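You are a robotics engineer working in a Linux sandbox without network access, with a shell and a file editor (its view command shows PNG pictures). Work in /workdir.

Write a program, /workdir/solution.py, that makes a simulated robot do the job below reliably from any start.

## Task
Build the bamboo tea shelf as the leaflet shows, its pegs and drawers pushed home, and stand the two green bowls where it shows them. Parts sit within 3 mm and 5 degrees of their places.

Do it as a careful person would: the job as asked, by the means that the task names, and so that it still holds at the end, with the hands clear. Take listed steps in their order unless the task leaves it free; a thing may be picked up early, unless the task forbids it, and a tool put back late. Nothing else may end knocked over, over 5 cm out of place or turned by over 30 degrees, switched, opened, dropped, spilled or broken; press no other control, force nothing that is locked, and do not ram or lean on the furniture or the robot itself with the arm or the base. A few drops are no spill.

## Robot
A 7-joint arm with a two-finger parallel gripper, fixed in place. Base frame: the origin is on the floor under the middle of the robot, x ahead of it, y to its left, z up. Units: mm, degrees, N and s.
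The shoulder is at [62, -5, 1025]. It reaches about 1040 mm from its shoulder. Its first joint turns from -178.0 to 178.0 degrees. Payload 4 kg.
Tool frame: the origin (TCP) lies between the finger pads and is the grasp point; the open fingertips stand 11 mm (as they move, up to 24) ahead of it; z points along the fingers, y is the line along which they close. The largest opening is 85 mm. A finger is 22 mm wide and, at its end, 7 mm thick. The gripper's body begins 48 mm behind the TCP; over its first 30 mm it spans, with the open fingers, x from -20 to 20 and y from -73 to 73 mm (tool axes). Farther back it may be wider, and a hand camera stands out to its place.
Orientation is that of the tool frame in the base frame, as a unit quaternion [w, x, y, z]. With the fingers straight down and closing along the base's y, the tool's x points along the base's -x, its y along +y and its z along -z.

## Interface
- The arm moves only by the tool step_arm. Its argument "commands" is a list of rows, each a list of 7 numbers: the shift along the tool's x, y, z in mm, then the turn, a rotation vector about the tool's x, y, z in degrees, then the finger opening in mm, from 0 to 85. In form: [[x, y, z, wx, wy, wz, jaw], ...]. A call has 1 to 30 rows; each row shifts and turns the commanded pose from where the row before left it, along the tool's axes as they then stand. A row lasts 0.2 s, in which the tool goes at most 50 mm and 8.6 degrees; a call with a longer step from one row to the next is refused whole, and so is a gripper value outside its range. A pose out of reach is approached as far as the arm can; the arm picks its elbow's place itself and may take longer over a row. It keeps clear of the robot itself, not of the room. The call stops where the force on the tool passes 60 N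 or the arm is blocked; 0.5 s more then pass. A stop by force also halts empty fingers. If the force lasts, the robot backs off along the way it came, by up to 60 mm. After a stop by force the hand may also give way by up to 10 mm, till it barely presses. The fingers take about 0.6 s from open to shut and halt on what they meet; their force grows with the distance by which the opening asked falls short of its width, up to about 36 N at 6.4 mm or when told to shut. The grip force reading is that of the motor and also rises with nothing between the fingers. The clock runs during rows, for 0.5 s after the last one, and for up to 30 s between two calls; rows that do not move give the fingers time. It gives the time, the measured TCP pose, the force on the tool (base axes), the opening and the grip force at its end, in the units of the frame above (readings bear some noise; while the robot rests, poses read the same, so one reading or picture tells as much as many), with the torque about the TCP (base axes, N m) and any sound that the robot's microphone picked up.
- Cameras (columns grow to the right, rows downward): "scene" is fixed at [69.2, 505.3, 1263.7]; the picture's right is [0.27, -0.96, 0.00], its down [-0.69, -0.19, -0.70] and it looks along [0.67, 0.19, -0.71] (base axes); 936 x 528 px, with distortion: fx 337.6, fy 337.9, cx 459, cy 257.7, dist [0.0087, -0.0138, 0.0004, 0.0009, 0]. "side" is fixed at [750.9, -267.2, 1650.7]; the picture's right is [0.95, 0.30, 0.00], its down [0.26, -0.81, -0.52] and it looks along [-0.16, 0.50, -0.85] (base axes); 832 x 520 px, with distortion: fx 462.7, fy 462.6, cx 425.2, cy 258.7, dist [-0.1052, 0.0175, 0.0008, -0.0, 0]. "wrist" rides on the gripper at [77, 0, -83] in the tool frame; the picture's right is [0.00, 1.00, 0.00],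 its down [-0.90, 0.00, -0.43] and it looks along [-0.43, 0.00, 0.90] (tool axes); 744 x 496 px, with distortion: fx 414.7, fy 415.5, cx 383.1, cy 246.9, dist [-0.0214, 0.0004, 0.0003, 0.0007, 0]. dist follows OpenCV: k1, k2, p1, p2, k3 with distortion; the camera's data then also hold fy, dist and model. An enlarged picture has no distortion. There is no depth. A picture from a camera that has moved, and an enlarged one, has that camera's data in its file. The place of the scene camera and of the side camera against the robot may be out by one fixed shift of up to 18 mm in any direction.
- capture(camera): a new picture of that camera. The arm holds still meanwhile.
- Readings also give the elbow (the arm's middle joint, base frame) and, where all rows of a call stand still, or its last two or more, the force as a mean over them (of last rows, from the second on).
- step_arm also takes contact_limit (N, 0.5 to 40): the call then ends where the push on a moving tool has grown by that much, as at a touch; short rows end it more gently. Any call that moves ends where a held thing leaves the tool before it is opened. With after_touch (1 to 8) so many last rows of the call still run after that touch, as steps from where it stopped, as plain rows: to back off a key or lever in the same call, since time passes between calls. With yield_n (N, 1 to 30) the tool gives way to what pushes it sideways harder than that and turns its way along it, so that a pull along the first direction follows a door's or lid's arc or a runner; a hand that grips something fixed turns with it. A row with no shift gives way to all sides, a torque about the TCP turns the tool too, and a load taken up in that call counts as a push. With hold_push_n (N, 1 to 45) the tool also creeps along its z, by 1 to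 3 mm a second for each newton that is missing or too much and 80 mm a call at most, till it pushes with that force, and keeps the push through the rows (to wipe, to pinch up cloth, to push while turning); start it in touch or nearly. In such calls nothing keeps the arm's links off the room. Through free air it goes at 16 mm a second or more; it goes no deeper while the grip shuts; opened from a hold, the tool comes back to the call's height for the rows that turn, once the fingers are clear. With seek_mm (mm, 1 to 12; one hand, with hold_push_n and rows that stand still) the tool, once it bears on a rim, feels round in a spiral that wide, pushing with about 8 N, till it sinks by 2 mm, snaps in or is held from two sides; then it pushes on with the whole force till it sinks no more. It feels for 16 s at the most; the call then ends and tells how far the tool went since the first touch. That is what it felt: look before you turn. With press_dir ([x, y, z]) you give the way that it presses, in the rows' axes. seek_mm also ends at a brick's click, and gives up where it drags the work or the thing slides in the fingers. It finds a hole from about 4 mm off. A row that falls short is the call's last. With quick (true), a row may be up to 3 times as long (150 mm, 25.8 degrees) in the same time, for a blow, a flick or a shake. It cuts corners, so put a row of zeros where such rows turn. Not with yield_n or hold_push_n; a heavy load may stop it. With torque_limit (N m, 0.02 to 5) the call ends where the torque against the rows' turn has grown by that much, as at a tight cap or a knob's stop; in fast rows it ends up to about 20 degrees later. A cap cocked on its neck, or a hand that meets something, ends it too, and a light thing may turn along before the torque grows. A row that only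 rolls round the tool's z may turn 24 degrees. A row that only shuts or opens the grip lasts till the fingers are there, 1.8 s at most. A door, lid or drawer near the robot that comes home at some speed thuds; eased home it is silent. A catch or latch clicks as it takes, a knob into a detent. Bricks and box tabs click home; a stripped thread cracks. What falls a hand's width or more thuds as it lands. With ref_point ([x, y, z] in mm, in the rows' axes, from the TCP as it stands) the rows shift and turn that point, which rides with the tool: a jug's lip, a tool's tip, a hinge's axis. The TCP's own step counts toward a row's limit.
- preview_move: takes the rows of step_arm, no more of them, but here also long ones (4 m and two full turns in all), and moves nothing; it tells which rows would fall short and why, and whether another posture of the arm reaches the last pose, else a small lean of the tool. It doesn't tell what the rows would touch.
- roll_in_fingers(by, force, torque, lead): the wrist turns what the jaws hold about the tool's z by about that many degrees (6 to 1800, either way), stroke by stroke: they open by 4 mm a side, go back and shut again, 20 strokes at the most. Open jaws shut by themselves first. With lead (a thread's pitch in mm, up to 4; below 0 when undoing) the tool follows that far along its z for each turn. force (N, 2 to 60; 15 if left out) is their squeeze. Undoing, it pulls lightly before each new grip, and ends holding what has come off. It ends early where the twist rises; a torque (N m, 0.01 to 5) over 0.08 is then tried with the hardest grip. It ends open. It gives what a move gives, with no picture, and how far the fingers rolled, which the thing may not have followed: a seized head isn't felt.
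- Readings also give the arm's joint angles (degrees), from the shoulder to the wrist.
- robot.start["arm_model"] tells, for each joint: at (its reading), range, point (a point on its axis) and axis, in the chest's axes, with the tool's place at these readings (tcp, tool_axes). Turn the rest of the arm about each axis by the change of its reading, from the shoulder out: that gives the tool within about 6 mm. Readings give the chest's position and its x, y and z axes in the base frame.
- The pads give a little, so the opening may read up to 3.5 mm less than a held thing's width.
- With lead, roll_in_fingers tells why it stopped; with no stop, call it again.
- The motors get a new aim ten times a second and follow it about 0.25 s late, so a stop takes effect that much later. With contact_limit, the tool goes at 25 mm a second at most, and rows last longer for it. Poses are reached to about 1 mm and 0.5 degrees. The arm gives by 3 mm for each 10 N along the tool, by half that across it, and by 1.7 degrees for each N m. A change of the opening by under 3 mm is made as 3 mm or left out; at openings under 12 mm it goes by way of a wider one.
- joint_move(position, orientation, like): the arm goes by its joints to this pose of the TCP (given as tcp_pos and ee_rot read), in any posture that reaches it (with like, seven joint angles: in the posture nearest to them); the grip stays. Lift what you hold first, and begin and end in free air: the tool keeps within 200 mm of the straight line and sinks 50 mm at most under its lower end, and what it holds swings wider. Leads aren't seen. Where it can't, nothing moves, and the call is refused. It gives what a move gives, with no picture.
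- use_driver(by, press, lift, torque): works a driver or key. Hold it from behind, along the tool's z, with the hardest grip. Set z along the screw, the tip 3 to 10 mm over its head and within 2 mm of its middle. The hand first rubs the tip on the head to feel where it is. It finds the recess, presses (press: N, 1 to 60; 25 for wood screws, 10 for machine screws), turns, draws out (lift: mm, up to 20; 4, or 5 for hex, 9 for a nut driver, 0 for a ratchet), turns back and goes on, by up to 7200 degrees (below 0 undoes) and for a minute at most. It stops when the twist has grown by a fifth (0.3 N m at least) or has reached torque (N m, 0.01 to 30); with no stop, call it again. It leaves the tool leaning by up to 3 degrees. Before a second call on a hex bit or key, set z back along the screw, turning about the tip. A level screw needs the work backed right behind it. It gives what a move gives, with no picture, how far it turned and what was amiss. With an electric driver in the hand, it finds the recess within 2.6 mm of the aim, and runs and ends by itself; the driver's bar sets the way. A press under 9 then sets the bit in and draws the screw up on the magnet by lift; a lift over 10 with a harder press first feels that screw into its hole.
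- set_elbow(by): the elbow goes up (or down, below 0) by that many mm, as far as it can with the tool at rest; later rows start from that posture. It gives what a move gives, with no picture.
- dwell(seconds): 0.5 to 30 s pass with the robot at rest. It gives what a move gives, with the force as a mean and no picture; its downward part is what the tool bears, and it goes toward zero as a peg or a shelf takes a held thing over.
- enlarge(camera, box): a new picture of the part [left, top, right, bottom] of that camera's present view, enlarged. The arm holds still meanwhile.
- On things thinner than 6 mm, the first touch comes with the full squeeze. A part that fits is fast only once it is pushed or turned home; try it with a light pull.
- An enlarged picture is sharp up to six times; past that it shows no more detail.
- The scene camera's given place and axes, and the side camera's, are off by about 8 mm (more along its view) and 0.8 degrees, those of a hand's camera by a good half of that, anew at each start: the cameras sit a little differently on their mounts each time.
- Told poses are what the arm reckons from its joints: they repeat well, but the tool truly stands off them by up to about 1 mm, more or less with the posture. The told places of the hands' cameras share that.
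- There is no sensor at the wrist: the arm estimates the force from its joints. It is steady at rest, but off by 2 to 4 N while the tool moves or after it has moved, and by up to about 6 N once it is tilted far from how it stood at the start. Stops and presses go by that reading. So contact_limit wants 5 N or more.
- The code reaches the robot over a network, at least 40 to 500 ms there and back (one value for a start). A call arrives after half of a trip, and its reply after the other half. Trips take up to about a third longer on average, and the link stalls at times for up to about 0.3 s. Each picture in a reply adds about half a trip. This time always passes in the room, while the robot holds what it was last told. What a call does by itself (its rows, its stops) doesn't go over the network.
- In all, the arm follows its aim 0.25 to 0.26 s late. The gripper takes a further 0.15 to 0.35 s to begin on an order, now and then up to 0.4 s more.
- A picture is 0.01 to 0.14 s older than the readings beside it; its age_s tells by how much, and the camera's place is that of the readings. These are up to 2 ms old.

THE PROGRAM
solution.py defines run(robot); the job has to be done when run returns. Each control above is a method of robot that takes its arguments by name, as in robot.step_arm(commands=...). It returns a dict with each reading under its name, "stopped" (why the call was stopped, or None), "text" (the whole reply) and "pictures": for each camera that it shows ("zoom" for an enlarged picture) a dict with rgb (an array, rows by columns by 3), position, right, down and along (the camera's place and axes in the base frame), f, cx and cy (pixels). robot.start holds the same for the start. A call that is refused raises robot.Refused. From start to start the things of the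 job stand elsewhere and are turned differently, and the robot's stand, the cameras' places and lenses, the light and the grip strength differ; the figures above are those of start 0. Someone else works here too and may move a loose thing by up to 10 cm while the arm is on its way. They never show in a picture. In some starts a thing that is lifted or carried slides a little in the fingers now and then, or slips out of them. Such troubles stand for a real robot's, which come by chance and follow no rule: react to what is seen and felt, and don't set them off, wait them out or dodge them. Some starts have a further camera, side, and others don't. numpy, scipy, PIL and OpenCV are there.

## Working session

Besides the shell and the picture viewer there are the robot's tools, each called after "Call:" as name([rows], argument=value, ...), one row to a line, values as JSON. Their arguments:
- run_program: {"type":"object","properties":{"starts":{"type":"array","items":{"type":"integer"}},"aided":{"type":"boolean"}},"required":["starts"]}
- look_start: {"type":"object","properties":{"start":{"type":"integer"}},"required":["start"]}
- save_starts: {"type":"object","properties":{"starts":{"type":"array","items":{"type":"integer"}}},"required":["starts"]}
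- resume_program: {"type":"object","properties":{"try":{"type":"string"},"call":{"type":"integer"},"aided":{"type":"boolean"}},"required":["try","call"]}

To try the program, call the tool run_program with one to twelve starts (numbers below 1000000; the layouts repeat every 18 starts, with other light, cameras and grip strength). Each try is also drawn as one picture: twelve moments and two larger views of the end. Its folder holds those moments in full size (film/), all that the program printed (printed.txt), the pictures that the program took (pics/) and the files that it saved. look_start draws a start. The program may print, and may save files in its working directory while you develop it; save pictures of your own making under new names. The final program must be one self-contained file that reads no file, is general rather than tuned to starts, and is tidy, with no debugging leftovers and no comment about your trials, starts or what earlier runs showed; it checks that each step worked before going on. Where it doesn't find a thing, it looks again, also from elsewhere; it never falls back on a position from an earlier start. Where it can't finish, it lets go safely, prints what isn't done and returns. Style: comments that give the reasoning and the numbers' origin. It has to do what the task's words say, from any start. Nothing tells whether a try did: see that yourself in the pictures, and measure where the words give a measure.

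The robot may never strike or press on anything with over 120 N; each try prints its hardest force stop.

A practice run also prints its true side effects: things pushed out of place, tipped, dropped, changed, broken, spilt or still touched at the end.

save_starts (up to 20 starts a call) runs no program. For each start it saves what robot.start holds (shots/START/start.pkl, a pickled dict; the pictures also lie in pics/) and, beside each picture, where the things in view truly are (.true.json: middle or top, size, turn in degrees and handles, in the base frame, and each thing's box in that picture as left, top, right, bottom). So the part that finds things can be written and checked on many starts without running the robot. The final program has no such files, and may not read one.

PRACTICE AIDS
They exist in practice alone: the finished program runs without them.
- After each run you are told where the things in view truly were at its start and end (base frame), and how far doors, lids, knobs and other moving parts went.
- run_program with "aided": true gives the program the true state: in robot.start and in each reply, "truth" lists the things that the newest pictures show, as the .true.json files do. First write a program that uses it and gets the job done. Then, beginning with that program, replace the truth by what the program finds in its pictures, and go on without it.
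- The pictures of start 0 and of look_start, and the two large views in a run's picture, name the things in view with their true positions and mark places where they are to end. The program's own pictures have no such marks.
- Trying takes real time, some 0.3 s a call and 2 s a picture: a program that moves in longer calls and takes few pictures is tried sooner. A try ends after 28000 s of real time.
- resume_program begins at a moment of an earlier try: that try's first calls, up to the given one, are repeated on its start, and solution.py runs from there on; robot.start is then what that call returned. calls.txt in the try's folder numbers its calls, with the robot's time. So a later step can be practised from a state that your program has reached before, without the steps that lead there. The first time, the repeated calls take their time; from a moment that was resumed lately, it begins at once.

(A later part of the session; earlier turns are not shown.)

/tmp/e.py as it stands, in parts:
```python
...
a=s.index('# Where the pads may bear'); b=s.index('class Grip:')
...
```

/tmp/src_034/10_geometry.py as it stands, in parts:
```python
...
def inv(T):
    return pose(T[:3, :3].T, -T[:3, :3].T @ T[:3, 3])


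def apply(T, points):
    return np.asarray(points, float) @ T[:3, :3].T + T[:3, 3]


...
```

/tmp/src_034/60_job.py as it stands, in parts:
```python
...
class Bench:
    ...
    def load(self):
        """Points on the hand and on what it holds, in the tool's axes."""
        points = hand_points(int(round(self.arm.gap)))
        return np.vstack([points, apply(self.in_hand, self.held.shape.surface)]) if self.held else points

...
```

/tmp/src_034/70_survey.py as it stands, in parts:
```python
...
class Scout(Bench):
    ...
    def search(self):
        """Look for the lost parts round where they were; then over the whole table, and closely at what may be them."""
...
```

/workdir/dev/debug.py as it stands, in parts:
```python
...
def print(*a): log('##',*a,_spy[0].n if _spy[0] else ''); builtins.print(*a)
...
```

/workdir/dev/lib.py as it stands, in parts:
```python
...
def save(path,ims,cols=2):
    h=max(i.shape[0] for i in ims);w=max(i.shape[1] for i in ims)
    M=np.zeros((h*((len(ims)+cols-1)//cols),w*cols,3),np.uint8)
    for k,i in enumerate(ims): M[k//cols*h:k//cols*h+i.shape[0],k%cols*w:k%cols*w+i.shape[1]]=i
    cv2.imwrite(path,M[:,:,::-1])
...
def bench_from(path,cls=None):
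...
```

Call:
run_program(starts=[1,2,3,4,5,6,7,8], aided=true)

```text
start 1: the program ran to its end; ended at 1614 s after 921 calls; force stops 0; side effects: none; picture: runs/034_start1/film.png
truly, at the start (base frame, mm): shelf plinth middle [520.0, -42.0, 745.0], turned -91.0 degrees; short upright middle [488.0, 270.0, 770.0], turned -90.0 degrees; short upright middle [488.0, 224.0, 770.0], turned -90.0 degrees; short upright middle [488.0, 178.0, 770.0], turned -90.0 degrees; tall upright middle [488.0, 362.0, 793.0], turned -90.0 degrees; tall upright middle [488.0, 316.0, 793.0], turned -90.0 degrees; long shelf board middle [448.0, -254.0, 751.0], turned 4.0 degrees; short shelf board middle [409.0, -345.0, 751.0], turned 4.0 degrees; locking peg middle [350.0, 288.0, 746.0], turned 122.0 degrees; small tea drawer middle [390.0, -481.0, 759.0], turned 92.0 degrees; locking peg middle [352.0, 124.0, 743.0], turned 71.0 degrees; small tea drawer middle [596.0, -454.0, 759.0], turned 101.0 degrees; celadon tea bowl middle [639.0, 299.0, 750.0], turned -14.0 degrees; celadon tea bowl middle [683.0, 143.0, 746.0], turned 22.0 degrees; second shelf parts board middle [454.0, -345.0, 738.0], turned -86.0 degrees; shelf leaflet middle [805.0, -125.0, 863.0], turned -87.0 degrees
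truly, at the end (base frame, mm): shelf plinth middle [519.0, -42.0, 745.0], turned -91.0 degrees; short upright middle [526.0, -157.0, 772.0], turned 89.0 degrees; short upright middle [532.0, 73.0, 772.0], turned -92.0 degrees; short upright middle [529.0, -42.0, 772.0], turned -91.0 degrees; tall upright middle [531.0, 49.0, 849.0], turned -91.0 degrees; tall upright middle [528.0, -71.0, 849.0], turned 89.0 degrees; long shelf board middle [529.0, -41.0, 799.0], turned -91.0 degrees; short shelf board middle [529.0, -11.0, 879.0], turned 89.0 degrees; locking peg middle [530.0, 46.0, 892.0], turned -91.0 degrees; small tea drawer middle [523.0, 17.0, 771.0], turned -91.0 degrees; locking peg middle [529.0, -68.0, 892.0], turned 89.0 degrees; small tea drawer middle [520.0, -99.0, 771.0], turned -91.0 degrees; celadon tea bowl middle [529.0, -12.0, 900.0], turned -122.0 degrees; celadon tea bowl middle [527.0, -129.0, 820.0], turned 7.0 degrees; shelf leaflet middle [805.0, -125.0, 863.0], turned -87.0 degrees
Trouble: the part left the fingers.
The short upright has slipped out of the fingers.
Trouble: the part left the fingers.
The short upright has slipped out of the fingers.
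Trouble: the part left the fingers.
The tall upright has slipped out of the fingers.
Trouble: the fingers met something on the way to the tall upright.
Trouble: the fingers met something on the way to the tall upright.
Trouble: the part left the fingers.
The drawer has slipped out of the fingers.
Trouble: the part left the fingers.
The bowl has slipped out of the fingers.
The tea shelf is built and the bowls stand on it.

start 2: the program ran to its end; ended at 1572 s after 956 calls; force stops 0; side effects: none; picture: runs/034_start2/film.png
truly, at the start (base frame, mm): shelf plinth middle [467.0, -209.0, 745.0], turned -100.0 degrees; short upright middle [438.0, 120.0, 770.0], turned -90.0 degrees; short upright middle [438.0, 74.0, 770.0], turned -90.0 degrees; short upright middle [438.0, 28.0, 770.0], turned -90.0 degrees; tall upright middle [438.0, 212.0, 793.0], turned -90.0 degrees; tall upright middle [438.0, 166.0, 793.0], turned -90.0 degrees; long shelf board middle [432.0, -416.0, 751.0], turned -1.0 degrees; short shelf board middle [385.0, -503.0, 751.0], turned -1.0 degrees; locking peg middle [324.0, 129.0, 746.0], turned -5.0 degrees; small tea drawer middle [293.0, -633.0, 759.0], turned -115.0 degrees; locking peg middle [293.0, 10.0, 746.0], turned 102.0 degrees; small tea drawer middle [665.0, -563.0, 751.0], turned -139.0 degrees; celadon tea bowl middle [665.0, 177.0, 746.0], turned -80.0 degrees; celadon tea bowl middle [595.0, -30.0, 746.0], turned 118.0 degrees; first shelf parts board middle [428.0, 120.0, 739.0], turned -90.0 degrees; shelf leaflet middle [759.0, -182.0, 863.0], turned -85.0 degrees
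truly, at the end (base frame, mm): shelf plinth middle [467.0, -209.0, 745.0], turned -100.0 degrees; short upright middle [476.0, -210.0, 772.0], turned -100.0 degrees; short upright middle [496.0, -97.0, 772.0], turned -100.0 degrees; short upright middle [457.0, -324.0, 772.0], turned 80.0 degrees; tall upright middle [471.0, -239.0, 849.0], turned -99.0 degrees; tall upright middle [491.0, -121.0, 849.0], turned -100.0 degrees; long shelf board middle [476.0, -210.0, 799.0], turned -100.0 degrees; short shelf board middle [481.0, -180.0, 879.0], turned 81.0 degrees; locking peg middle [491.0, -124.0, 892.0], turned -100.0 degrees; small tea drawer middle [477.0, -152.0, 771.0], turned -100.0 degrees; locking peg middle [472.0, -236.0, 892.0], turned 81.0 degrees; small tea drawer middle [459.0, -265.0, 771.0], turned -100.0 degrees; celadon tea bowl middle [481.0, -181.0, 900.0], turned 75.0 degrees; celadon tea bowl middle [462.0, -297.0, 820.0], turned 112.0 degrees; shelf leaflet middle [759.0, -182.0, 863.0], turned -85.0 degrees
Trouble: the part left the fingers.
The short upright has slipped out of the fingers.
Trouble: the part left the fingers.
The tall upright has slipped out of the fingers.
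Trouble: the part left the fingers.
The peg has slipped out of the fingers.
Trouble: the part left the fingers.
The drawer has slipped out of the fingers.
Trouble: the part left the fingers.
The bowl has slipped out of the fingers.
The tea shelf is built and the bowls stand on it.

start 3: the program ran to its end; ended at 1589 s after 1018 calls; force stops 0; side effects: shelf drawer0 on the floor; picture: runs/034_start3/film.png
truly, at the start (base frame, mm): shelf plinth middle [534.0, 334.0, 745.0], turned -44.0 degrees; short upright middle [296.0, 536.0, 770.0], turned -45.0 degrees; short upright middle [328.0, 503.0, 770.0], turned -45.0 degrees; short upright middle [361.0, 471.0, 770.0], turned -45.0 degrees; tall upright middle [231.0, 601.0, 793.0], turned -45.0 degrees; tall upright middle [263.0, 568.0, 793.0], turned -45.0 degrees; long shelf board middle [658.0, 159.0, 751.0], turned 45.0 degrees; short shelf board middle [689.0, 65.0, 751.0], turned 45.0 degrees; locking peg middle [209.0, 455.0, 746.0], turned 25.0 degrees; small tea drawer middle [728.0, -95.0, 759.0], turned 79.0 degrees; locking peg middle [290.0, 360.0, 746.0], turned -118.0 degrees; small tea drawer middle [846.0, 204.0, 755.0], turned 134.0 degrees; celadon tea bowl middle [458.0, 716.0, 746.0], turned 164.0 degrees; celadon tea bowl middle [439.0, 507.0, 754.0], turned -67.0 degrees; second shelf parts board middle [723.0, 94.0, 738.0], turned -45.0 degrees
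truly, at the end (base frame, mm): shelf plinth middle [534.0, 334.0, 745.0], turned -44.0 degrees; short upright middle [624.0, 262.0, 772.0], turned 136.0 degrees; short upright middle [458.0, 421.0, 772.0], turned 136.0 degrees; short upright middle [541.0, 342.0, 772.0], turned 137.0 degrees; tall upright middle [476.0, 405.0, 849.0], turned -44.0 degrees; tall upright middle [563.0, 322.0, 849.0], turned 136.0 degrees; long shelf board middle [541.0, 342.0, 799.0], turned -44.0 degrees; short shelf board middle [520.0, 364.0, 879.0], turned -44.0 degrees; locking peg middle [478.0, 403.0, 892.0], turned -43.0 degrees; small tea drawer middle [434.0, 273.0, 21.0], turned -98.0 degrees; locking peg middle [561.0, 324.0, 892.0], turned 136.0 degrees; small tea drawer middle [493.0, 376.0, 771.0], turned -44.0 degrees; celadon tea bowl middle [458.0, 716.0, 746.0], turned 164.0 degrees; celadon tea bowl middle [439.0, 507.0, 754.0], turned -67.0 degrees
Trouble: the part left the fingers.
The short upright has slipped out of the fingers.
Trouble: the part left the fingers.
The drawer has slipped out of the fingers.
Trouble: the arm did not get where it should: out of reach.
Trouble: no drawer can be taken as it lies.
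Trouble: no drawer can be taken as it lies.
Trouble: no drawer can be taken as it lies.
Not done: drawer, bowl, bowl.

start 4: the program ran to its end; ended at 1738 s after 1031 calls; force stops 0; side effects: none; picture: runs/034_start4/film.png
truly, at the start (base frame, mm): shelf plinth middle [462.0, -124.0, 745.0], turned -58.0 degrees; short upright middle [438.0, 170.0, 770.0], turned -90.0 degrees; short upright middle [438.0, 124.0, 770.0], turned -90.0 degrees; short upright middle [438.0, 78.0, 770.0], turned -90.0 degrees; tall upright middle [438.0, 262.0, 793.0], turned -90.0 degrees; tall upright middle [438.0, 216.0, 793.0], turned -90.0 degrees; long shelf board middle [392.0, -361.0, 751.0], turned 5.0 degrees; short shelf board middle [356.0, -452.0, 751.0], turned 5.0 degrees; locking peg middle [378.0, 182.0, 746.0], turned -112.0 degrees; small tea drawer middle [317.0, -555.0, 759.0], turned 108.0 degrees; locking peg middle [291.0, -22.0, 738.0], turned 122.0 degrees; small tea drawer middle [567.0, -538.0, 758.0], turned 71.0 degrees; celadon tea bowl middle [669.0, 246.0, 746.0], turned 33.0 degrees; celadon tea bowl middle [525.0, 81.0, 754.0], turned -105.0 degrees; second shelf parts board middle [401.0, -452.0, 738.0], turned -85.0 degrees
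truly, at the end (base frame, mm): shelf plinth middle [462.0, -124.0, 745.0], turned -58.0 degrees; short upright middle [470.0, -119.0, 772.0], turned -58.0 degrees; short upright middle [409.0, -21.0, 772.0], turned 122.0 degrees; short upright middle [531.0, -216.0, 772.0], turned -57.0 degrees; tall upright middle [486.0, -144.0, 849.0], turned -58.0 degrees; tall upright middle [423.0, -43.0, 849.0], turned 122.0 degrees; long shelf board middle [470.0, -119.0, 799.0], turned -58.0 degrees; short shelf board middle [455.0, -94.0, 879.0], turned -58.0 degrees; locking peg middle [485.0, -141.0, 892.0], turned 122.0 degrees; small tea drawer middle [493.0, -172.0, 771.0], turned -58.0 degrees; locking peg middle [423.0, -43.0, 892.0], turned -61.0 degrees; small tea drawer middle [432.0, -74.0, 771.0], turned -58.0 degrees; celadon tea bowl middle [455.0, -93.0, 900.0], turned 68.0 degrees; celadon tea bowl middle [517.0, -193.0, 820.0], turned 122.0 degrees; first shelf parts board middle [428.0, 170.0, 739.0], turned -90.0 degrees
Trouble: the part left the fingers.
The short upright has slipped out of the fingers.
Trouble: the part left the fingers.
The long board has slipped out of the fingers.
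Trouble: the part left the fingers.
The tall upright has slipped out of the fingers.
Trouble: the part left the fingers.
The drawer has slipped out of the fingers.
Trouble: the part left the fingers.
The bowl has slipped out of the fingers.
Trouble: the hand finds no room to push the peg.
Trouble: the hand finds no room to push the peg.
Trouble: the hand finds no room to push the peg.
Trouble: the hand finds no room to push the peg.
Trouble: the hand finds no room to push the peg.
Trouble: the hand finds no room to push the peg.
Trouble: the hand finds no room to push the peg.
Trouble: the hand finds no room to push the peg.
Trouble: the hand finds no room to push the peg.
Not done: peg.

start 5: the program ran to its end; ended at 1422 s after 860 calls; force stops 0; side effects: none; picture: runs/034_start5/film.png
truly, at the start (base frame, mm): shelf plinth middle [463.0, -236.0, 745.0], turned -88.0 degrees; short upright middle [438.0, 70.0, 770.0], turned -90.0 degrees; short upright middle [438.0, 24.0, 770.0], turned -90.0 degrees; short upright middle [438.0, -22.0, 770.0], turned -90.0 degrees; tall upright middle [438.0, 162.0, 793.0], turned -90.0 degrees; tall upright middle [438.0, 116.0, 793.0], turned -90.0 degrees; long shelf board middle [435.0, -454.0, 751.0], turned -2.0 degrees; short shelf board middle [387.0, -540.0, 751.0], turned -2.0 degrees; locking peg middle [315.0, 141.0, 746.0], turned 91.0 degrees; small tea drawer middle [393.0, -681.0, 759.0], turned 163.0 degrees; locking peg middle [292.0, 9.0, 746.0], turned 100.0 degrees; small tea drawer middle [714.0, -613.0, 751.0], turned 68.0 degrees; celadon tea bowl middle [516.0, 144.0, 754.0], turned 21.0 degrees; celadon tea bowl middle [565.0, -86.0, 746.0], turned -62.0 degrees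; second shelf parts board middle [432.0, -546.0, 738.0], turned -92.0 degrees
truly, at the end (base frame, mm): shelf plinth middle [463.0, -236.0, 745.0], turned -88.0 degrees; short upright middle [478.0, -350.0, 772.0], turned -87.0 degrees; short upright middle [474.0, -235.0, 772.0], turned -88.0 degrees; short upright middle [469.0, -120.0, 772.0], turned 92.0 degrees; tall upright middle [470.0, -145.0, 849.0], turned -88.0 degrees; tall upright middle [475.0, -265.0, 849.0], turned 92.0 degrees; long shelf board middle [474.0, -235.0, 799.0], turned -88.0 degrees; short shelf board middle [473.0, -205.0, 879.0], turned -88.0 degrees; locking peg middle [470.0, -148.0, 892.0], turned -88.0 degrees; small tea drawer middle [463.0, -177.0, 771.0], turned -88.0 degrees; locking peg middle [475.0, -262.0, 892.0], turned 92.0 degrees; small tea drawer middle [468.0, -293.0, 771.0], turned -88.0 degrees; celadon tea bowl middle [473.0, -204.0, 900.0], turned 18.0 degrees; celadon tea bowl middle [478.0, -323.0, 820.0], turned -59.0 degrees
Trouble: the part left the fingers.
The short upright has slipped out of the fingers.
Trouble: the part left the fingers.
The short upright has slipped out of the fingers.
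Trouble: the part left the fingers.
The tall upright has slipped out of the fingers.
Trouble: the part left the fingers.
The peg has slipped out of the fingers.
Trouble: the part left the fingers.
The bowl has slipped out of the fingers.
The tea shelf is built and the bowls stand on it.

start 6: the program ran to its end; ended at 1049 s after 786 calls; force stops 0; side effects: none; picture: runs/034_start6/film.png
truly, at the start (base frame, mm): shelf plinth middle [532.0, 415.0, 745.0], turned -40.0 degrees; short upright middle [296.0, 607.0, 770.0], turned -45.0 degrees; short upright middle [328.0, 574.0, 770.0], turned -45.0 degrees; short upright middle [361.0, 542.0, 770.0], turned -45.0 degrees; tall upright middle [231.0, 672.0, 793.0], turned -45.0 degrees; tall upright middle [263.0, 639.0, 793.0], turned -45.0 degrees; long shelf board middle [636.0, 208.0, 751.0], turned 48.0 degrees; short shelf board middle [671.0, 115.0, 751.0], turned 48.0 degrees; locking peg middle [175.0, 526.0, 746.0], turned 158.0 degrees; small tea drawer middle [725.0, -10.0, 759.0], turned -10.0 degrees; locking peg middle [378.0, 434.0, 738.0], turned 105.0 degrees; small tea drawer middle [851.0, 262.0, 756.0], turned -100.0 degrees; celadon tea bowl middle [307.0, 737.0, 754.0], turned -77.0 degrees; celadon tea bowl middle [439.0, 695.0, 746.0], turned 123.0 degrees; first shelf parts board middle [289.0, 600.0, 739.0], turned -45.0 degrees
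truly, at the end (base frame, mm): shelf plinth middle [532.0, 415.0, 745.0], turned -40.0 degrees; short upright middle [539.0, 423.0, 772.0], turned 140.0 degrees; short upright middle [627.0, 348.0, 772.0], turned -40.0 degrees; short upright middle [451.0, 497.0, 772.0], turned 140.0 degrees; tall upright middle [471.0, 480.0, 849.0], turned 140.0 degrees; tall upright middle [563.0, 403.0, 850.0], turned -40.0 degrees; long shelf board middle [540.0, 423.0, 799.0], turned -40.0 degrees; short shelf board middle [517.0, 441.0, 879.0], turned -40.0 degrees; locking peg middle [473.0, 478.0, 892.0], turned -40.0 degrees; small tea drawer middle [725.0, -10.0, 759.0], turned -10.0 degrees; locking peg middle [207.0, 88.0, 54.0], turned -78.0 degrees; small tea drawer middle [851.0, 262.0, 756.0], turned -100.0 degrees; celadon tea bowl middle [307.0, 737.0, 754.0], turned -77.0 degrees; celadon tea bowl middle [439.0, 695.0, 746.0], turned 123.0 degrees
Trouble: the part left the fingers.
The long board has slipped out of the fingers.
Trouble: the part left the fingers.
The tall upright has slipped out of the fingers.
Trouble: the part left the fingers.
The peg has slipped out of the fingers.
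Trouble: no peg can be taken as it lies.
Trouble: no peg can be taken as it lies.
Trouble: no peg can be taken as it lies.
Not done: peg, drawer, drawer, bowl, bowl.

start 7: the program ran to its end; ended at 1620 s after 902 calls; force stops 0; side effects: none; picture: runs/034_start7/film.png
truly, at the start (base frame, mm): shelf plinth middle [510.0, -244.0, 745.0], turned -90.0 degrees; short upright middle [488.0, 70.0, 770.0], turned -90.0 degrees; short upright middle [488.0, 24.0, 770.0], turned -90.0 degrees; short upright middle [488.0, -22.0, 770.0], turned -90.0 degrees; tall upright middle [488.0, 162.0, 793.0], turned -90.0 degrees; tall upright middle [488.0, 116.0, 793.0], turned -90.0 degrees; long shelf board middle [437.0, -464.0, 751.0], turned 5.0 degrees; short shelf board middle [400.0, -555.0, 751.0], turned 5.0 degrees; locking peg middle [345.0, 121.0, 746.0], turned -104.0 degrees; small tea drawer middle [343.0, -680.0, 759.0], turned 1.0 degrees; locking peg middle [367.0, -106.0, 738.0], turned -169.0 degrees; small tea drawer middle [614.0, -632.0, 757.0], turned 78.0 degrees; celadon tea bowl middle [621.0, 91.0, 754.0], turned -96.0 degrees; celadon tea bowl middle [654.0, -18.0, 746.0], turned 32.0 degrees; second shelf parts board middle [446.0, -555.0, 738.0], turned -85.0 degrees
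truly, at the end (base frame, mm): shelf plinth middle [510.0, -244.0, 745.0], turned -90.0 degrees; short upright middle [520.0, -244.0, 772.0], turned -90.0 degrees; short upright middle [520.0, -359.0, 772.0], turned -90.0 degrees; short upright middle [521.0, -129.0, 772.0], turned 90.0 degrees; tall upright middle [521.0, -154.0, 849.0], turned -89.0 degrees; tall upright middle [521.0, -274.0, 849.0], turned 90.0 degrees; long shelf board middle [521.0, -244.0, 799.0], turned -90.0 degrees; short shelf board middle [521.0, -214.0, 879.0], turned -90.0 degrees; locking peg middle [521.0, -156.0, 892.0], turned -90.0 degrees; small tea drawer middle [512.0, -302.0, 771.0], turned -90.0 degrees; locking peg middle [521.0, -271.0, 892.0], turned 90.0 degrees; small tea drawer middle [512.0, -187.0, 771.0], turned -90.0 degrees; celadon tea bowl middle [521.0, -214.0, 900.0], turned -37.0 degrees; celadon tea bowl middle [520.0, -332.0, 820.0], turned 46.0 degrees
Trouble: the part left the fingers.
The short upright has slipped out of the fingers.
Trouble: the part left the fingers.
The short upright has slipped out of the fingers.
Trouble: the part left the fingers.
The short upright has slipped out of the fingers.
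Trouble: the part left the fingers.
The drawer has slipped out of the fingers.
Trouble: the part left the fingers.
The drawer has slipped out of the fingers.
The tea shelf is built and the bowls stand on it.

start 8: the program ran to its end; ended at 1540 s after 1004 calls; force stops 0; side effects: shelf drawer0 on the floor; picture: runs/034_start8/film.png
truly, at the start (base frame, mm): shelf plinth middle [516.0, 343.0, 745.0], turned -42.0 degrees; short upright middle [296.0, 536.0, 770.0], turned -45.0 degrees; short upright middle [328.0, 503.0, 770.0], turned -45.0 degrees; short upright middle [361.0, 471.0, 770.0], turned -45.0 degrees; tall upright middle [231.0, 601.0, 793.0], turned -45.0 degrees; tall upright middle [263.0, 568.0, 793.0], turned -45.0 degrees; long shelf board middle [679.0, 128.0, 751.0], turned 53.0 degrees; short shelf board middle [722.0, 39.0, 751.0], turned 53.0 degrees; locking peg middle [211.0, 477.0, 746.0], turned 138.0 degrees; small tea drawer middle [764.0, -51.0, 759.0], turned 61.0 degrees; locking peg middle [383.0, 321.0, 738.0], turned -73.0 degrees; small tea drawer middle [897.0, 103.0, 759.0], turned 26.0 degrees; celadon tea bowl middle [440.0, 739.0, 746.0], turned 58.0 degrees; celadon tea bowl middle [473.0, 667.0, 746.0], turned 125.0 degrees
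truly, at the end (base frame, mm): shelf plinth middle [516.0, 344.0, 745.0], turned -42.0 degrees; short upright middle [438.0, 429.0, 772.0], turned -42.0 degrees; short upright middle [523.0, 351.0, 772.0], turned -41.0 degrees; short upright middle [608.0, 274.0, 772.0], turned 138.0 degrees; tall upright middle [545.0, 331.0, 849.0], turned -42.0 degrees; tall upright middle [456.0, 412.0, 849.0], turned -43.0 degrees; long shelf board middle [523.0, 351.0, 799.0], turned -42.0 degrees; short shelf board middle [501.0, 372.0, 879.0], turned -43.0 degrees; locking peg middle [459.0, 410.0, 892.0], turned -43.0 degrees; small tea drawer middle [363.0, 16.0, 21.0], turned -24.0 degrees; locking peg middle [542.0, 333.0, 892.0], turned 138.0 degrees; small tea drawer middle [475.0, 384.0, 771.0], turned -42.0 degrees; celadon tea bowl middle [440.0, 739.0, 746.0], turned 58.0 degrees; celadon tea bowl middle [473.0, 667.0, 746.0], turned 125.0 degrees
Trouble: the part left the fingers.
The short upright has slipped out of the fingers.
Trouble: the part left the fingers.
The long board has slipped out of the fingers.
Trouble: the part left the fingers.
The tall upright has slipped out of the fingers.
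Trouble: the fingers did not close on the drawer.
Trouble: the part left the fingers.
The drawer has slipped out of the fingers.
Trouble: no drawer can be taken as it lies.
Trouble: no drawer can be taken as it lies.
Trouble: no drawer can be taken as it lies.
Not done: drawer, bowl, bowl.
```

```bash
cd /workdir; for s in 3 6 8; do echo == $s; grep -E "DROP|##|SEARCH|PICK|INWARD|STEP|heard" runs/034_start$s/log.txt | cut -c1-170 | tac | awk '/DROP row/&&!f{f=1;c=0} {if(f&&c++<4||!f)print}' | tac | head -12; done; echo == 4; grep -E "DROP|##|SEARCH|PICK|STEP|MEASURE peg|SWAY" runs/034_start4/log.txt | cut -c1-150 | sed -n '/STEP 7/,$p' | head -40
```

```text
== 3
   INWARD drawer [ 43. -25.  35.] 0.13 -> 0.0
   [510] step_arm: ['heard: thud']
   [511] step_arm: ['heard: thud, thud']
DROP row 11 of 18 [378. 257. 967.] 511
## Trouble: the part left the fingers. 511
## The drawer has slipped out of the fingers. 512
  SEARCH 533 [('drawer', 0.5, None)]
STEP 9 drawer 612 t 1061
  PICK drawer [847. 205. 755.] cost 8.4 grip [50.  1. 50.] 3.5 [ 0.  -0.9  0.5] lean 18 30 612
   INWARD drawer [-100.   -0.   35.] 0.57 -> 0.0
  PICK drawer [353. 594. 759.] cost 4.9 grip [  0. -51.  38.] 14 [-0.   0.9  0.5] lean 30 30 632
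## Trouble: the arm did not get where it should: out of reach. 640
== 6
   INWARD peg [ 0. -0. 35.] 0.28 -> 0.28
   [394] step_arm: ['heard: thud']
   [395] step_arm: ['heard: thud']
DROP row 21 of 26 [391. 463. 980.] 395
## Trouble: the part left the fingers. 395
## The peg has slipped out of the fingers. 396
  SEARCH 417 [('peg', 0.5, None)]
STEP 7 peg 496 t 790
  PICK peg [175. 527. 746.] cost 1.1 grip [-19.   0.  27.] 16 [ 0.9 -0.   0.3] lean 20 20 496
  PICK peg [175. 527. 745.] cost 1.5 grip [-20.   0.  29.] 16 [ 0.9 -0.   0.3] lean 20 20 505
   INWARD peg [130.  75.  35.] 0.88 -> 0.07
STEP 8 peg 580 t 947
== 8
   INWARD drawer [-0. -0. 35.] 0.0 -> 0.0
   [626] step_arm: ['heard: thud']
   [627] step_arm: ['heard: thud']
DROP row 11 of 19 [370. 283. 990.] 627
## Trouble: the part left the fingers. 627
## The drawer has slipped out of the fingers. 628
  SEARCH 649 [('drawer', 0.5, None)]
STEP 9 drawer 728 t 1220
  PICK drawer [897. 103. 760.] cost 5.8 grip [-35. -26.  46.] 5 [ 0.9 -0.   0.5] lean 29 30 728
   INWARD drawer [-87.  50.  35.] 0.73 -> 0.07
  PICK drawer [400. 548. 760.] cost 3.7 grip [  0. -51.  38.] 14 [-0.   0.9  0.5] lean 30 30 749
   INWARD drawer [ 0. -0. 35.] 0.0 -> 0.0
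== 4
STEP 7 peg 395 t 641
  PICK peg [289. -21. 739.] cost 0.9 grip [-15.   0.  28.] 16 [ 1.  -0.   0.2] lean 9 10 395
   MEASURE peg [-13.3  -0.6  -0.1  -0.6  -0.6  -0.3]
   MEASURE peg [ 0.3  0.3 -0.  -1.3 -0.2 -0.2]
STEP 8 peg 471 t 772
  PICK peg [376. 181. 747.] cost 1.6 grip [-8.  0. 33.] 16 [ 1.   0.  -0.2] lean 10 10 471
   MEASURE peg [-13.4   0.1  -0.1   0.3   0.8  -0.6]
   MEASURE peg [-0.1  0.1 -0.1  0.6  1.3 -0.2]
STEP 9 drawer 548 t 906
  PICK drawer [ 315. -554.  761.] cost 3.7 grip [  0. -51.  38.] 14 [-0.   0.9  0.5] lean 28 30 548
DROP row 36 of 50 [ 315. -230.  924.] 566
## Trouble: the part left the fingers. 566
## The drawer has slipped out of the fingers. 567
  SEARCH 588 [('drawer', np.float64(0.93), (array([ 246., -157.,  752.]), 178))]
STEP 9 drawer 588 t 991
  PICK drawer [ 568. -538.  756.] cost 7.9 grip [50. -2. 52.] 3.5 [ 0.  -0.9  0.3] lean 13 20 588
  PICK drawer [519. 170. 761.] cost 5.3 grip [  0. -51.  38.] 14 [-0.   0.9  0.5] lean 30 30 609
STEP 10 drawer 659 t 1157
  PICK drawer [ 246. -157.  752.] cost 9.4 grip [  0. -51.   7.] 14 [ 0.   0.9 -0.5] lean 28 60 659
  PICK drawer [519. 170. 776.] cost 3.7 grip [  0. -54.  36.] 14 [-0.   0.8  0.6] lean 50 40 681
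STEP 11 bowl 733 t 1300
  PICK bowl [524.  80. 756.] cost 0.0 grip [-0.  0. 39.] 49.5 [-1.  0. -0.] lean 1 0 733
STEP 12 bowl 776 t 1362
  PICK bowl [669. 245. 745.] cost 0.0 grip [-0.  0. 39.] 49.5 [-1.  0. -0.] lean 4 0 776
DROP row 35 of 46 [441. -81. 988.] 794
## Trouble: the part left the fingers. 794
## The bowl has slipped out of the fingers. 795
  SEARCH 816 [('bowl', np.float64(0.94), (array([453., -65., 901.]), 0))]
STEP 12 bowl 816 t 1419
  PICK bowl [453. -65. 901.] cost 0.0 grip [-0.  0. 39.] 49.5 [-1.  0. -0.] lean 0 0 816
   MEASURE peg [-2.6  0.5  0.4  0.3 -1.9 -3.4]
   MEASURE peg [ 0.  -0.8 -0.5 -1.1 -0.4  0.8]
STEP 7 peg 869 t 1501
   MEASURE peg [-2.5  0.5 -0.9 -1.6  0.6 -2.5]
## Trouble: the hand finds no room to push the peg. 877
STEP 7 peg 888 t 1533
   MEASURE peg [-2.5  0.5 -0.8 -1.4  0.5 -2.5]
## Trouble: the hand finds no room to push the peg. 896
STEP 7 peg 907 t 1563
   MEASURE peg [-2.7  0.5 -1.  -1.6  0.9 -2.3]
```

```bash
cd /workdir && python3 - <<'E'
exec(open('/workdir/dev/lib.py').read())
ims=[]
for s in (3,8,4,6):
    ims.append(cv2.resize(cv2.imread(sorted(glob.glob(f'/workdir/shots/{s}/pics/*scene*.png'))[0])[:,:,::-1],(832,470)))
save('/tmp/a.png',ims,2)
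E
ls shots/3/pics; python3 -c "
import json,glob
d=json.load(open(glob.glob('/workdir/shots/3/pics/*scene*.true.json')[0]))
print([(t['name'],t.get('centre'),t.get('size')) for t in (d if isinstance(d,list) else d['things']) if 'shelf ' not in t['name'][:6] and 'upright' not in t['name']])"
```

```text
000_scene.json
000_scene.png
000_scene.true.json
000_side.json
000_side.png
000_side.true.json
000_wrist.json
000_wrist.png
000_wrist.true.json
[('long shelf board', [658.0, 159.0, 751.0], [260.0, 56.0, 10.0]), ('short shelf board', [689.0, 65.0, 751.0], [176.0, 56.0, 10.0]), ('locking peg', [209.0, 455.0, 746.0], [47.0, 16.0, 17.0]), ('small tea drawer', [728.0, -95.0, 759.0], [103.0, 73.0, 43.0]), ('locking peg', [290.0, 360.0, 746.0], [47.0, 16.0, 17.0]), ('small tea drawer', [846.0, 204.0, 755.0], [103.0, 73.0, 43.0]), ('celadon tea bowl', [458.0, 716.0, 746.0], [50.0, 50.0, 32.0]), ('celadon tea bowl', [439.0, 507.0, 754.0], [50.0, 50.0, 32.0]), ('second shelf parts board', [723.0, 94.0, 738.0], [270.0, 290.0, 16.0])]
```

View /tmp/a.png

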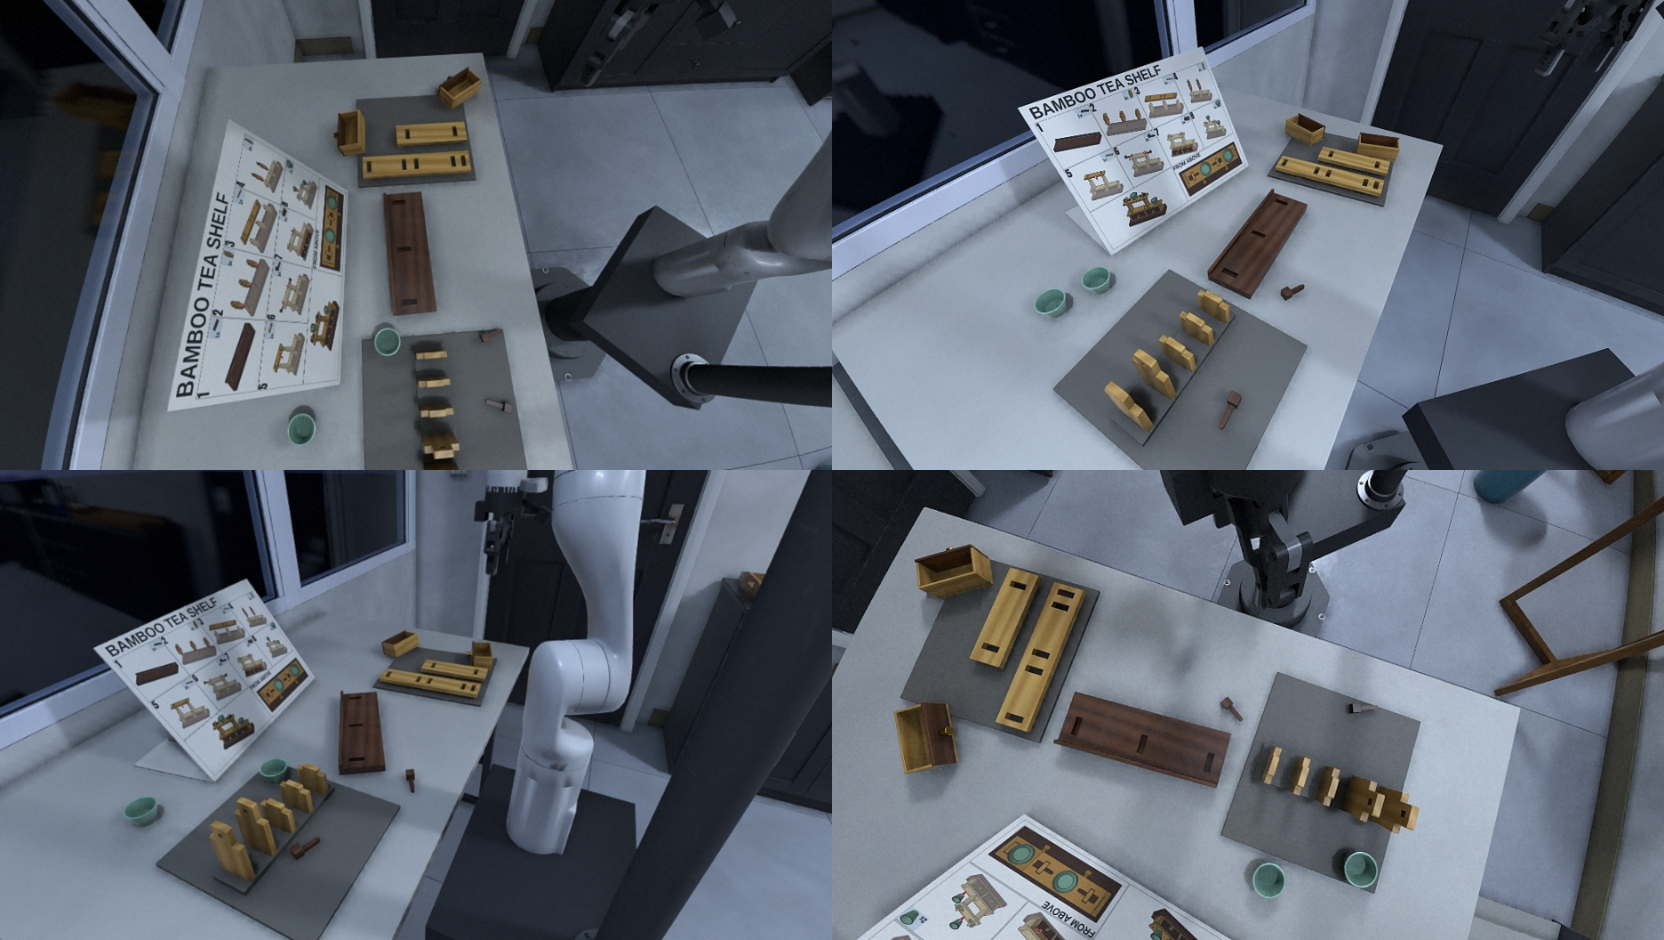

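```bash
cd /workdir && cat > /tmp/d3.py <<'E'
exec(open('/workdir/dev/lib.py').read())
import re
rows=[]
for D in sorted(glob.glob('/workdir/runs/03[04]_start*/')):
    B=bench_from(D+'state0.pkl'); L=open(D+'log.txt').read().split('\n'); back=inv(B.plinth.pose)
    for i,l in enumerate(L):
        if l.startswith('DROP row'):
            p=np.array(re.search(r'\[(.*)\]',l)[1].split(),float)
            s=next(x for x in L[i:] if 'SEARCH' in x); kind=s.split("'")[1]; m=re.search(r'array\(\[(.*?)\]\), (\d+)',s)
            q=apply(back,np.array(m[1].split(','),float)) if m else np.full(3,np.nan); p_=apply(back,p)
            rows.append((kind,D[-12:-1],np.round(p_),np.round(q),m and m[2],np.round(np.linalg.norm((q-p_)[:2])),round(-(B.outline@np.r_[p[:2],1]).max())))
for r in sorted(rows,key=lambda r:r[0]): print(*r)
E
python3 /tmp/d3.py | sed 's/\. / /g; s/  */ /g; s/\.\]/]/g'
```

```text
bowl 030_start28 [ 67 -29 255] [ 33 -0 191] 0 44.0 192
bowl 030_start30 [-143 128 254] [-208 148 24] 2 68.0 214
bowl 030_start34 [-20 75 255] [-40 89 14] 6 25.0 268
bowl /034_start1 [-274 27 214] [-289 66 28] 73 41.0 164
bowl /034_start2 [-152 40 240] [-175 33 16] 0 23.0 258
bowl /034_start4 [-47 6 257] [-54 25 170] 0 20.0 182
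bowl /034_start5 [-207 67 236] [-216 69 25] 1 10.0 201
drawer /034_start1 [273 -6 263] [229 151 17] 1 163.0 200
drawer /034_start2 [239 5 213] [257 13 34] 10 19.0 170
drawer /034_start3 [ -59 -162 238] [nan nan nan] None nan 38
drawer /034_start4 [ 13 -180 193] [ -86 -199 21] 178 100.0 65
drawer /034_start7 [168 -97 240] [ 215 -144 29] 178 67.0 120
drawer /034_start7 [-179 -79 270] [-238 -19 39] 1 85.0 115
drawer /034_start8 [ -67 -141 261] [nan nan nan] None nan 35
long board 030_start33 [ 22 -42 172] [ 45 -84 6] 0 48.0 145
long board /034_start4 [ 114 -129 133] [ 129 -135 11] 11 16.0 166
long board /034_start6 [182 -80 120] [199 -84 22] 0 17.0 155
long board /034_start8 [188 -32 129] [198 -25 11] 6 12.0 162
peg 030_start28 [-182 -25 186] [-154 -47 6] 90 36.0 150
peg 030_start30 [-140 -52 247] [-117 -147 7] 1 98.0 104
peg 030_start32 [-205 -8 231] [-154 -26 6] 91 53.0 197
peg 030_start33 [-121 -21 236] [-150 12 8] 2 44.0 162
peg 030_start34 [-265 -35 132] [-290 -30 27] 2 25.0 152
peg /034_start2 [-206 -53 212] [-243 -129 16] 90 84.0 173
peg /034_start5 [-235 -13 147] [-264 4 26] 1 34.0 156
peg /034_start6 [-139 -54 251] [nan nan nan] None nan 136
short board 030_start30 [ 45 -36 249] [ 84 -63 19] 18 47.0 161
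short board 030_start33 [ 44 -27 243] [ 93 -86 6] 0 77.0 162
short board 030_start34 [234 -22 188] [245 -25 21] 6 11.0 169
short upright 030_start28 [-141 -33 142] [-229 -119 12] 90 123.0 150
short upright 030_start29 [-115 -50 155] [-111 -107 26] 5 57.0 156
short upright 030_start32 [-181 -29 127] [-218 -30 50] 0 37.0 176
short upright /034_start1 [-100 -32 146] [-171 -30 14] 71 71.0 175
short upright /034_start1 [-174 -37 97] [-177 -62 14] 90 24.0 167
short upright /034_start2 [-153 -39 139] [-88 -68 28] 90 71.0 180
short upright /034_start3 [-220 -16 148] [-275 -19 39] 22 55.0 171
short upright /034_start4 [-91 77 151] [-102 88 30] 0 15.0 214
short upright /034_start5 [-63 -27 147] [-51 -80 5] 90 55.0 150
short upright /034_start5 [-65 -66 130] [-80 -72 14] 96 16.0 111
short upright /034_start7 [-166 -6 131] [-170 -4 10] 80 5.0 189
short upright /034_start7 [-139 9 142] [-143 15 29] 77 8.0 206
short upright /034_start7 [-169 -28 85] [-168 -14 19] 99 14.0 168
short upright /034_start8 [-179 -16 141] [-158 -17 40] 133 21.0 153
tall upright 030_start28 [-269 54 235] [-298 183 8] 95 133.0 167
tall upright 030_start30 [-210 52 176] [-220 53 72] 0 10.0 189
tall upright 030_start33 [ -2 -34 233] [-7 -9 79] 90 25.0 152
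tall upright 030_start34 [-179 -20 205] [-208 -14 61] 0 29.0 173
tall upright /034_start1 [-288 -1 237] [-281 106 11] 97 107.0 155
tall upright /034_start2 [-80 -24 208] [ -77 -169 5] 90 144.0 185
tall upright /034_start4 [-33 26 208] [-43 117 4] 90 92.0 206
tall upright /034_start5 [-373 1 230] [-397 -9 62] 0 26.0 63
tall upright /034_start6 [-215 -1 183] [-273 -67 19] 95 88.0 178
tall upright /034_start8 [-320 12 234] [-356 7 71] 0 36.0 101
```

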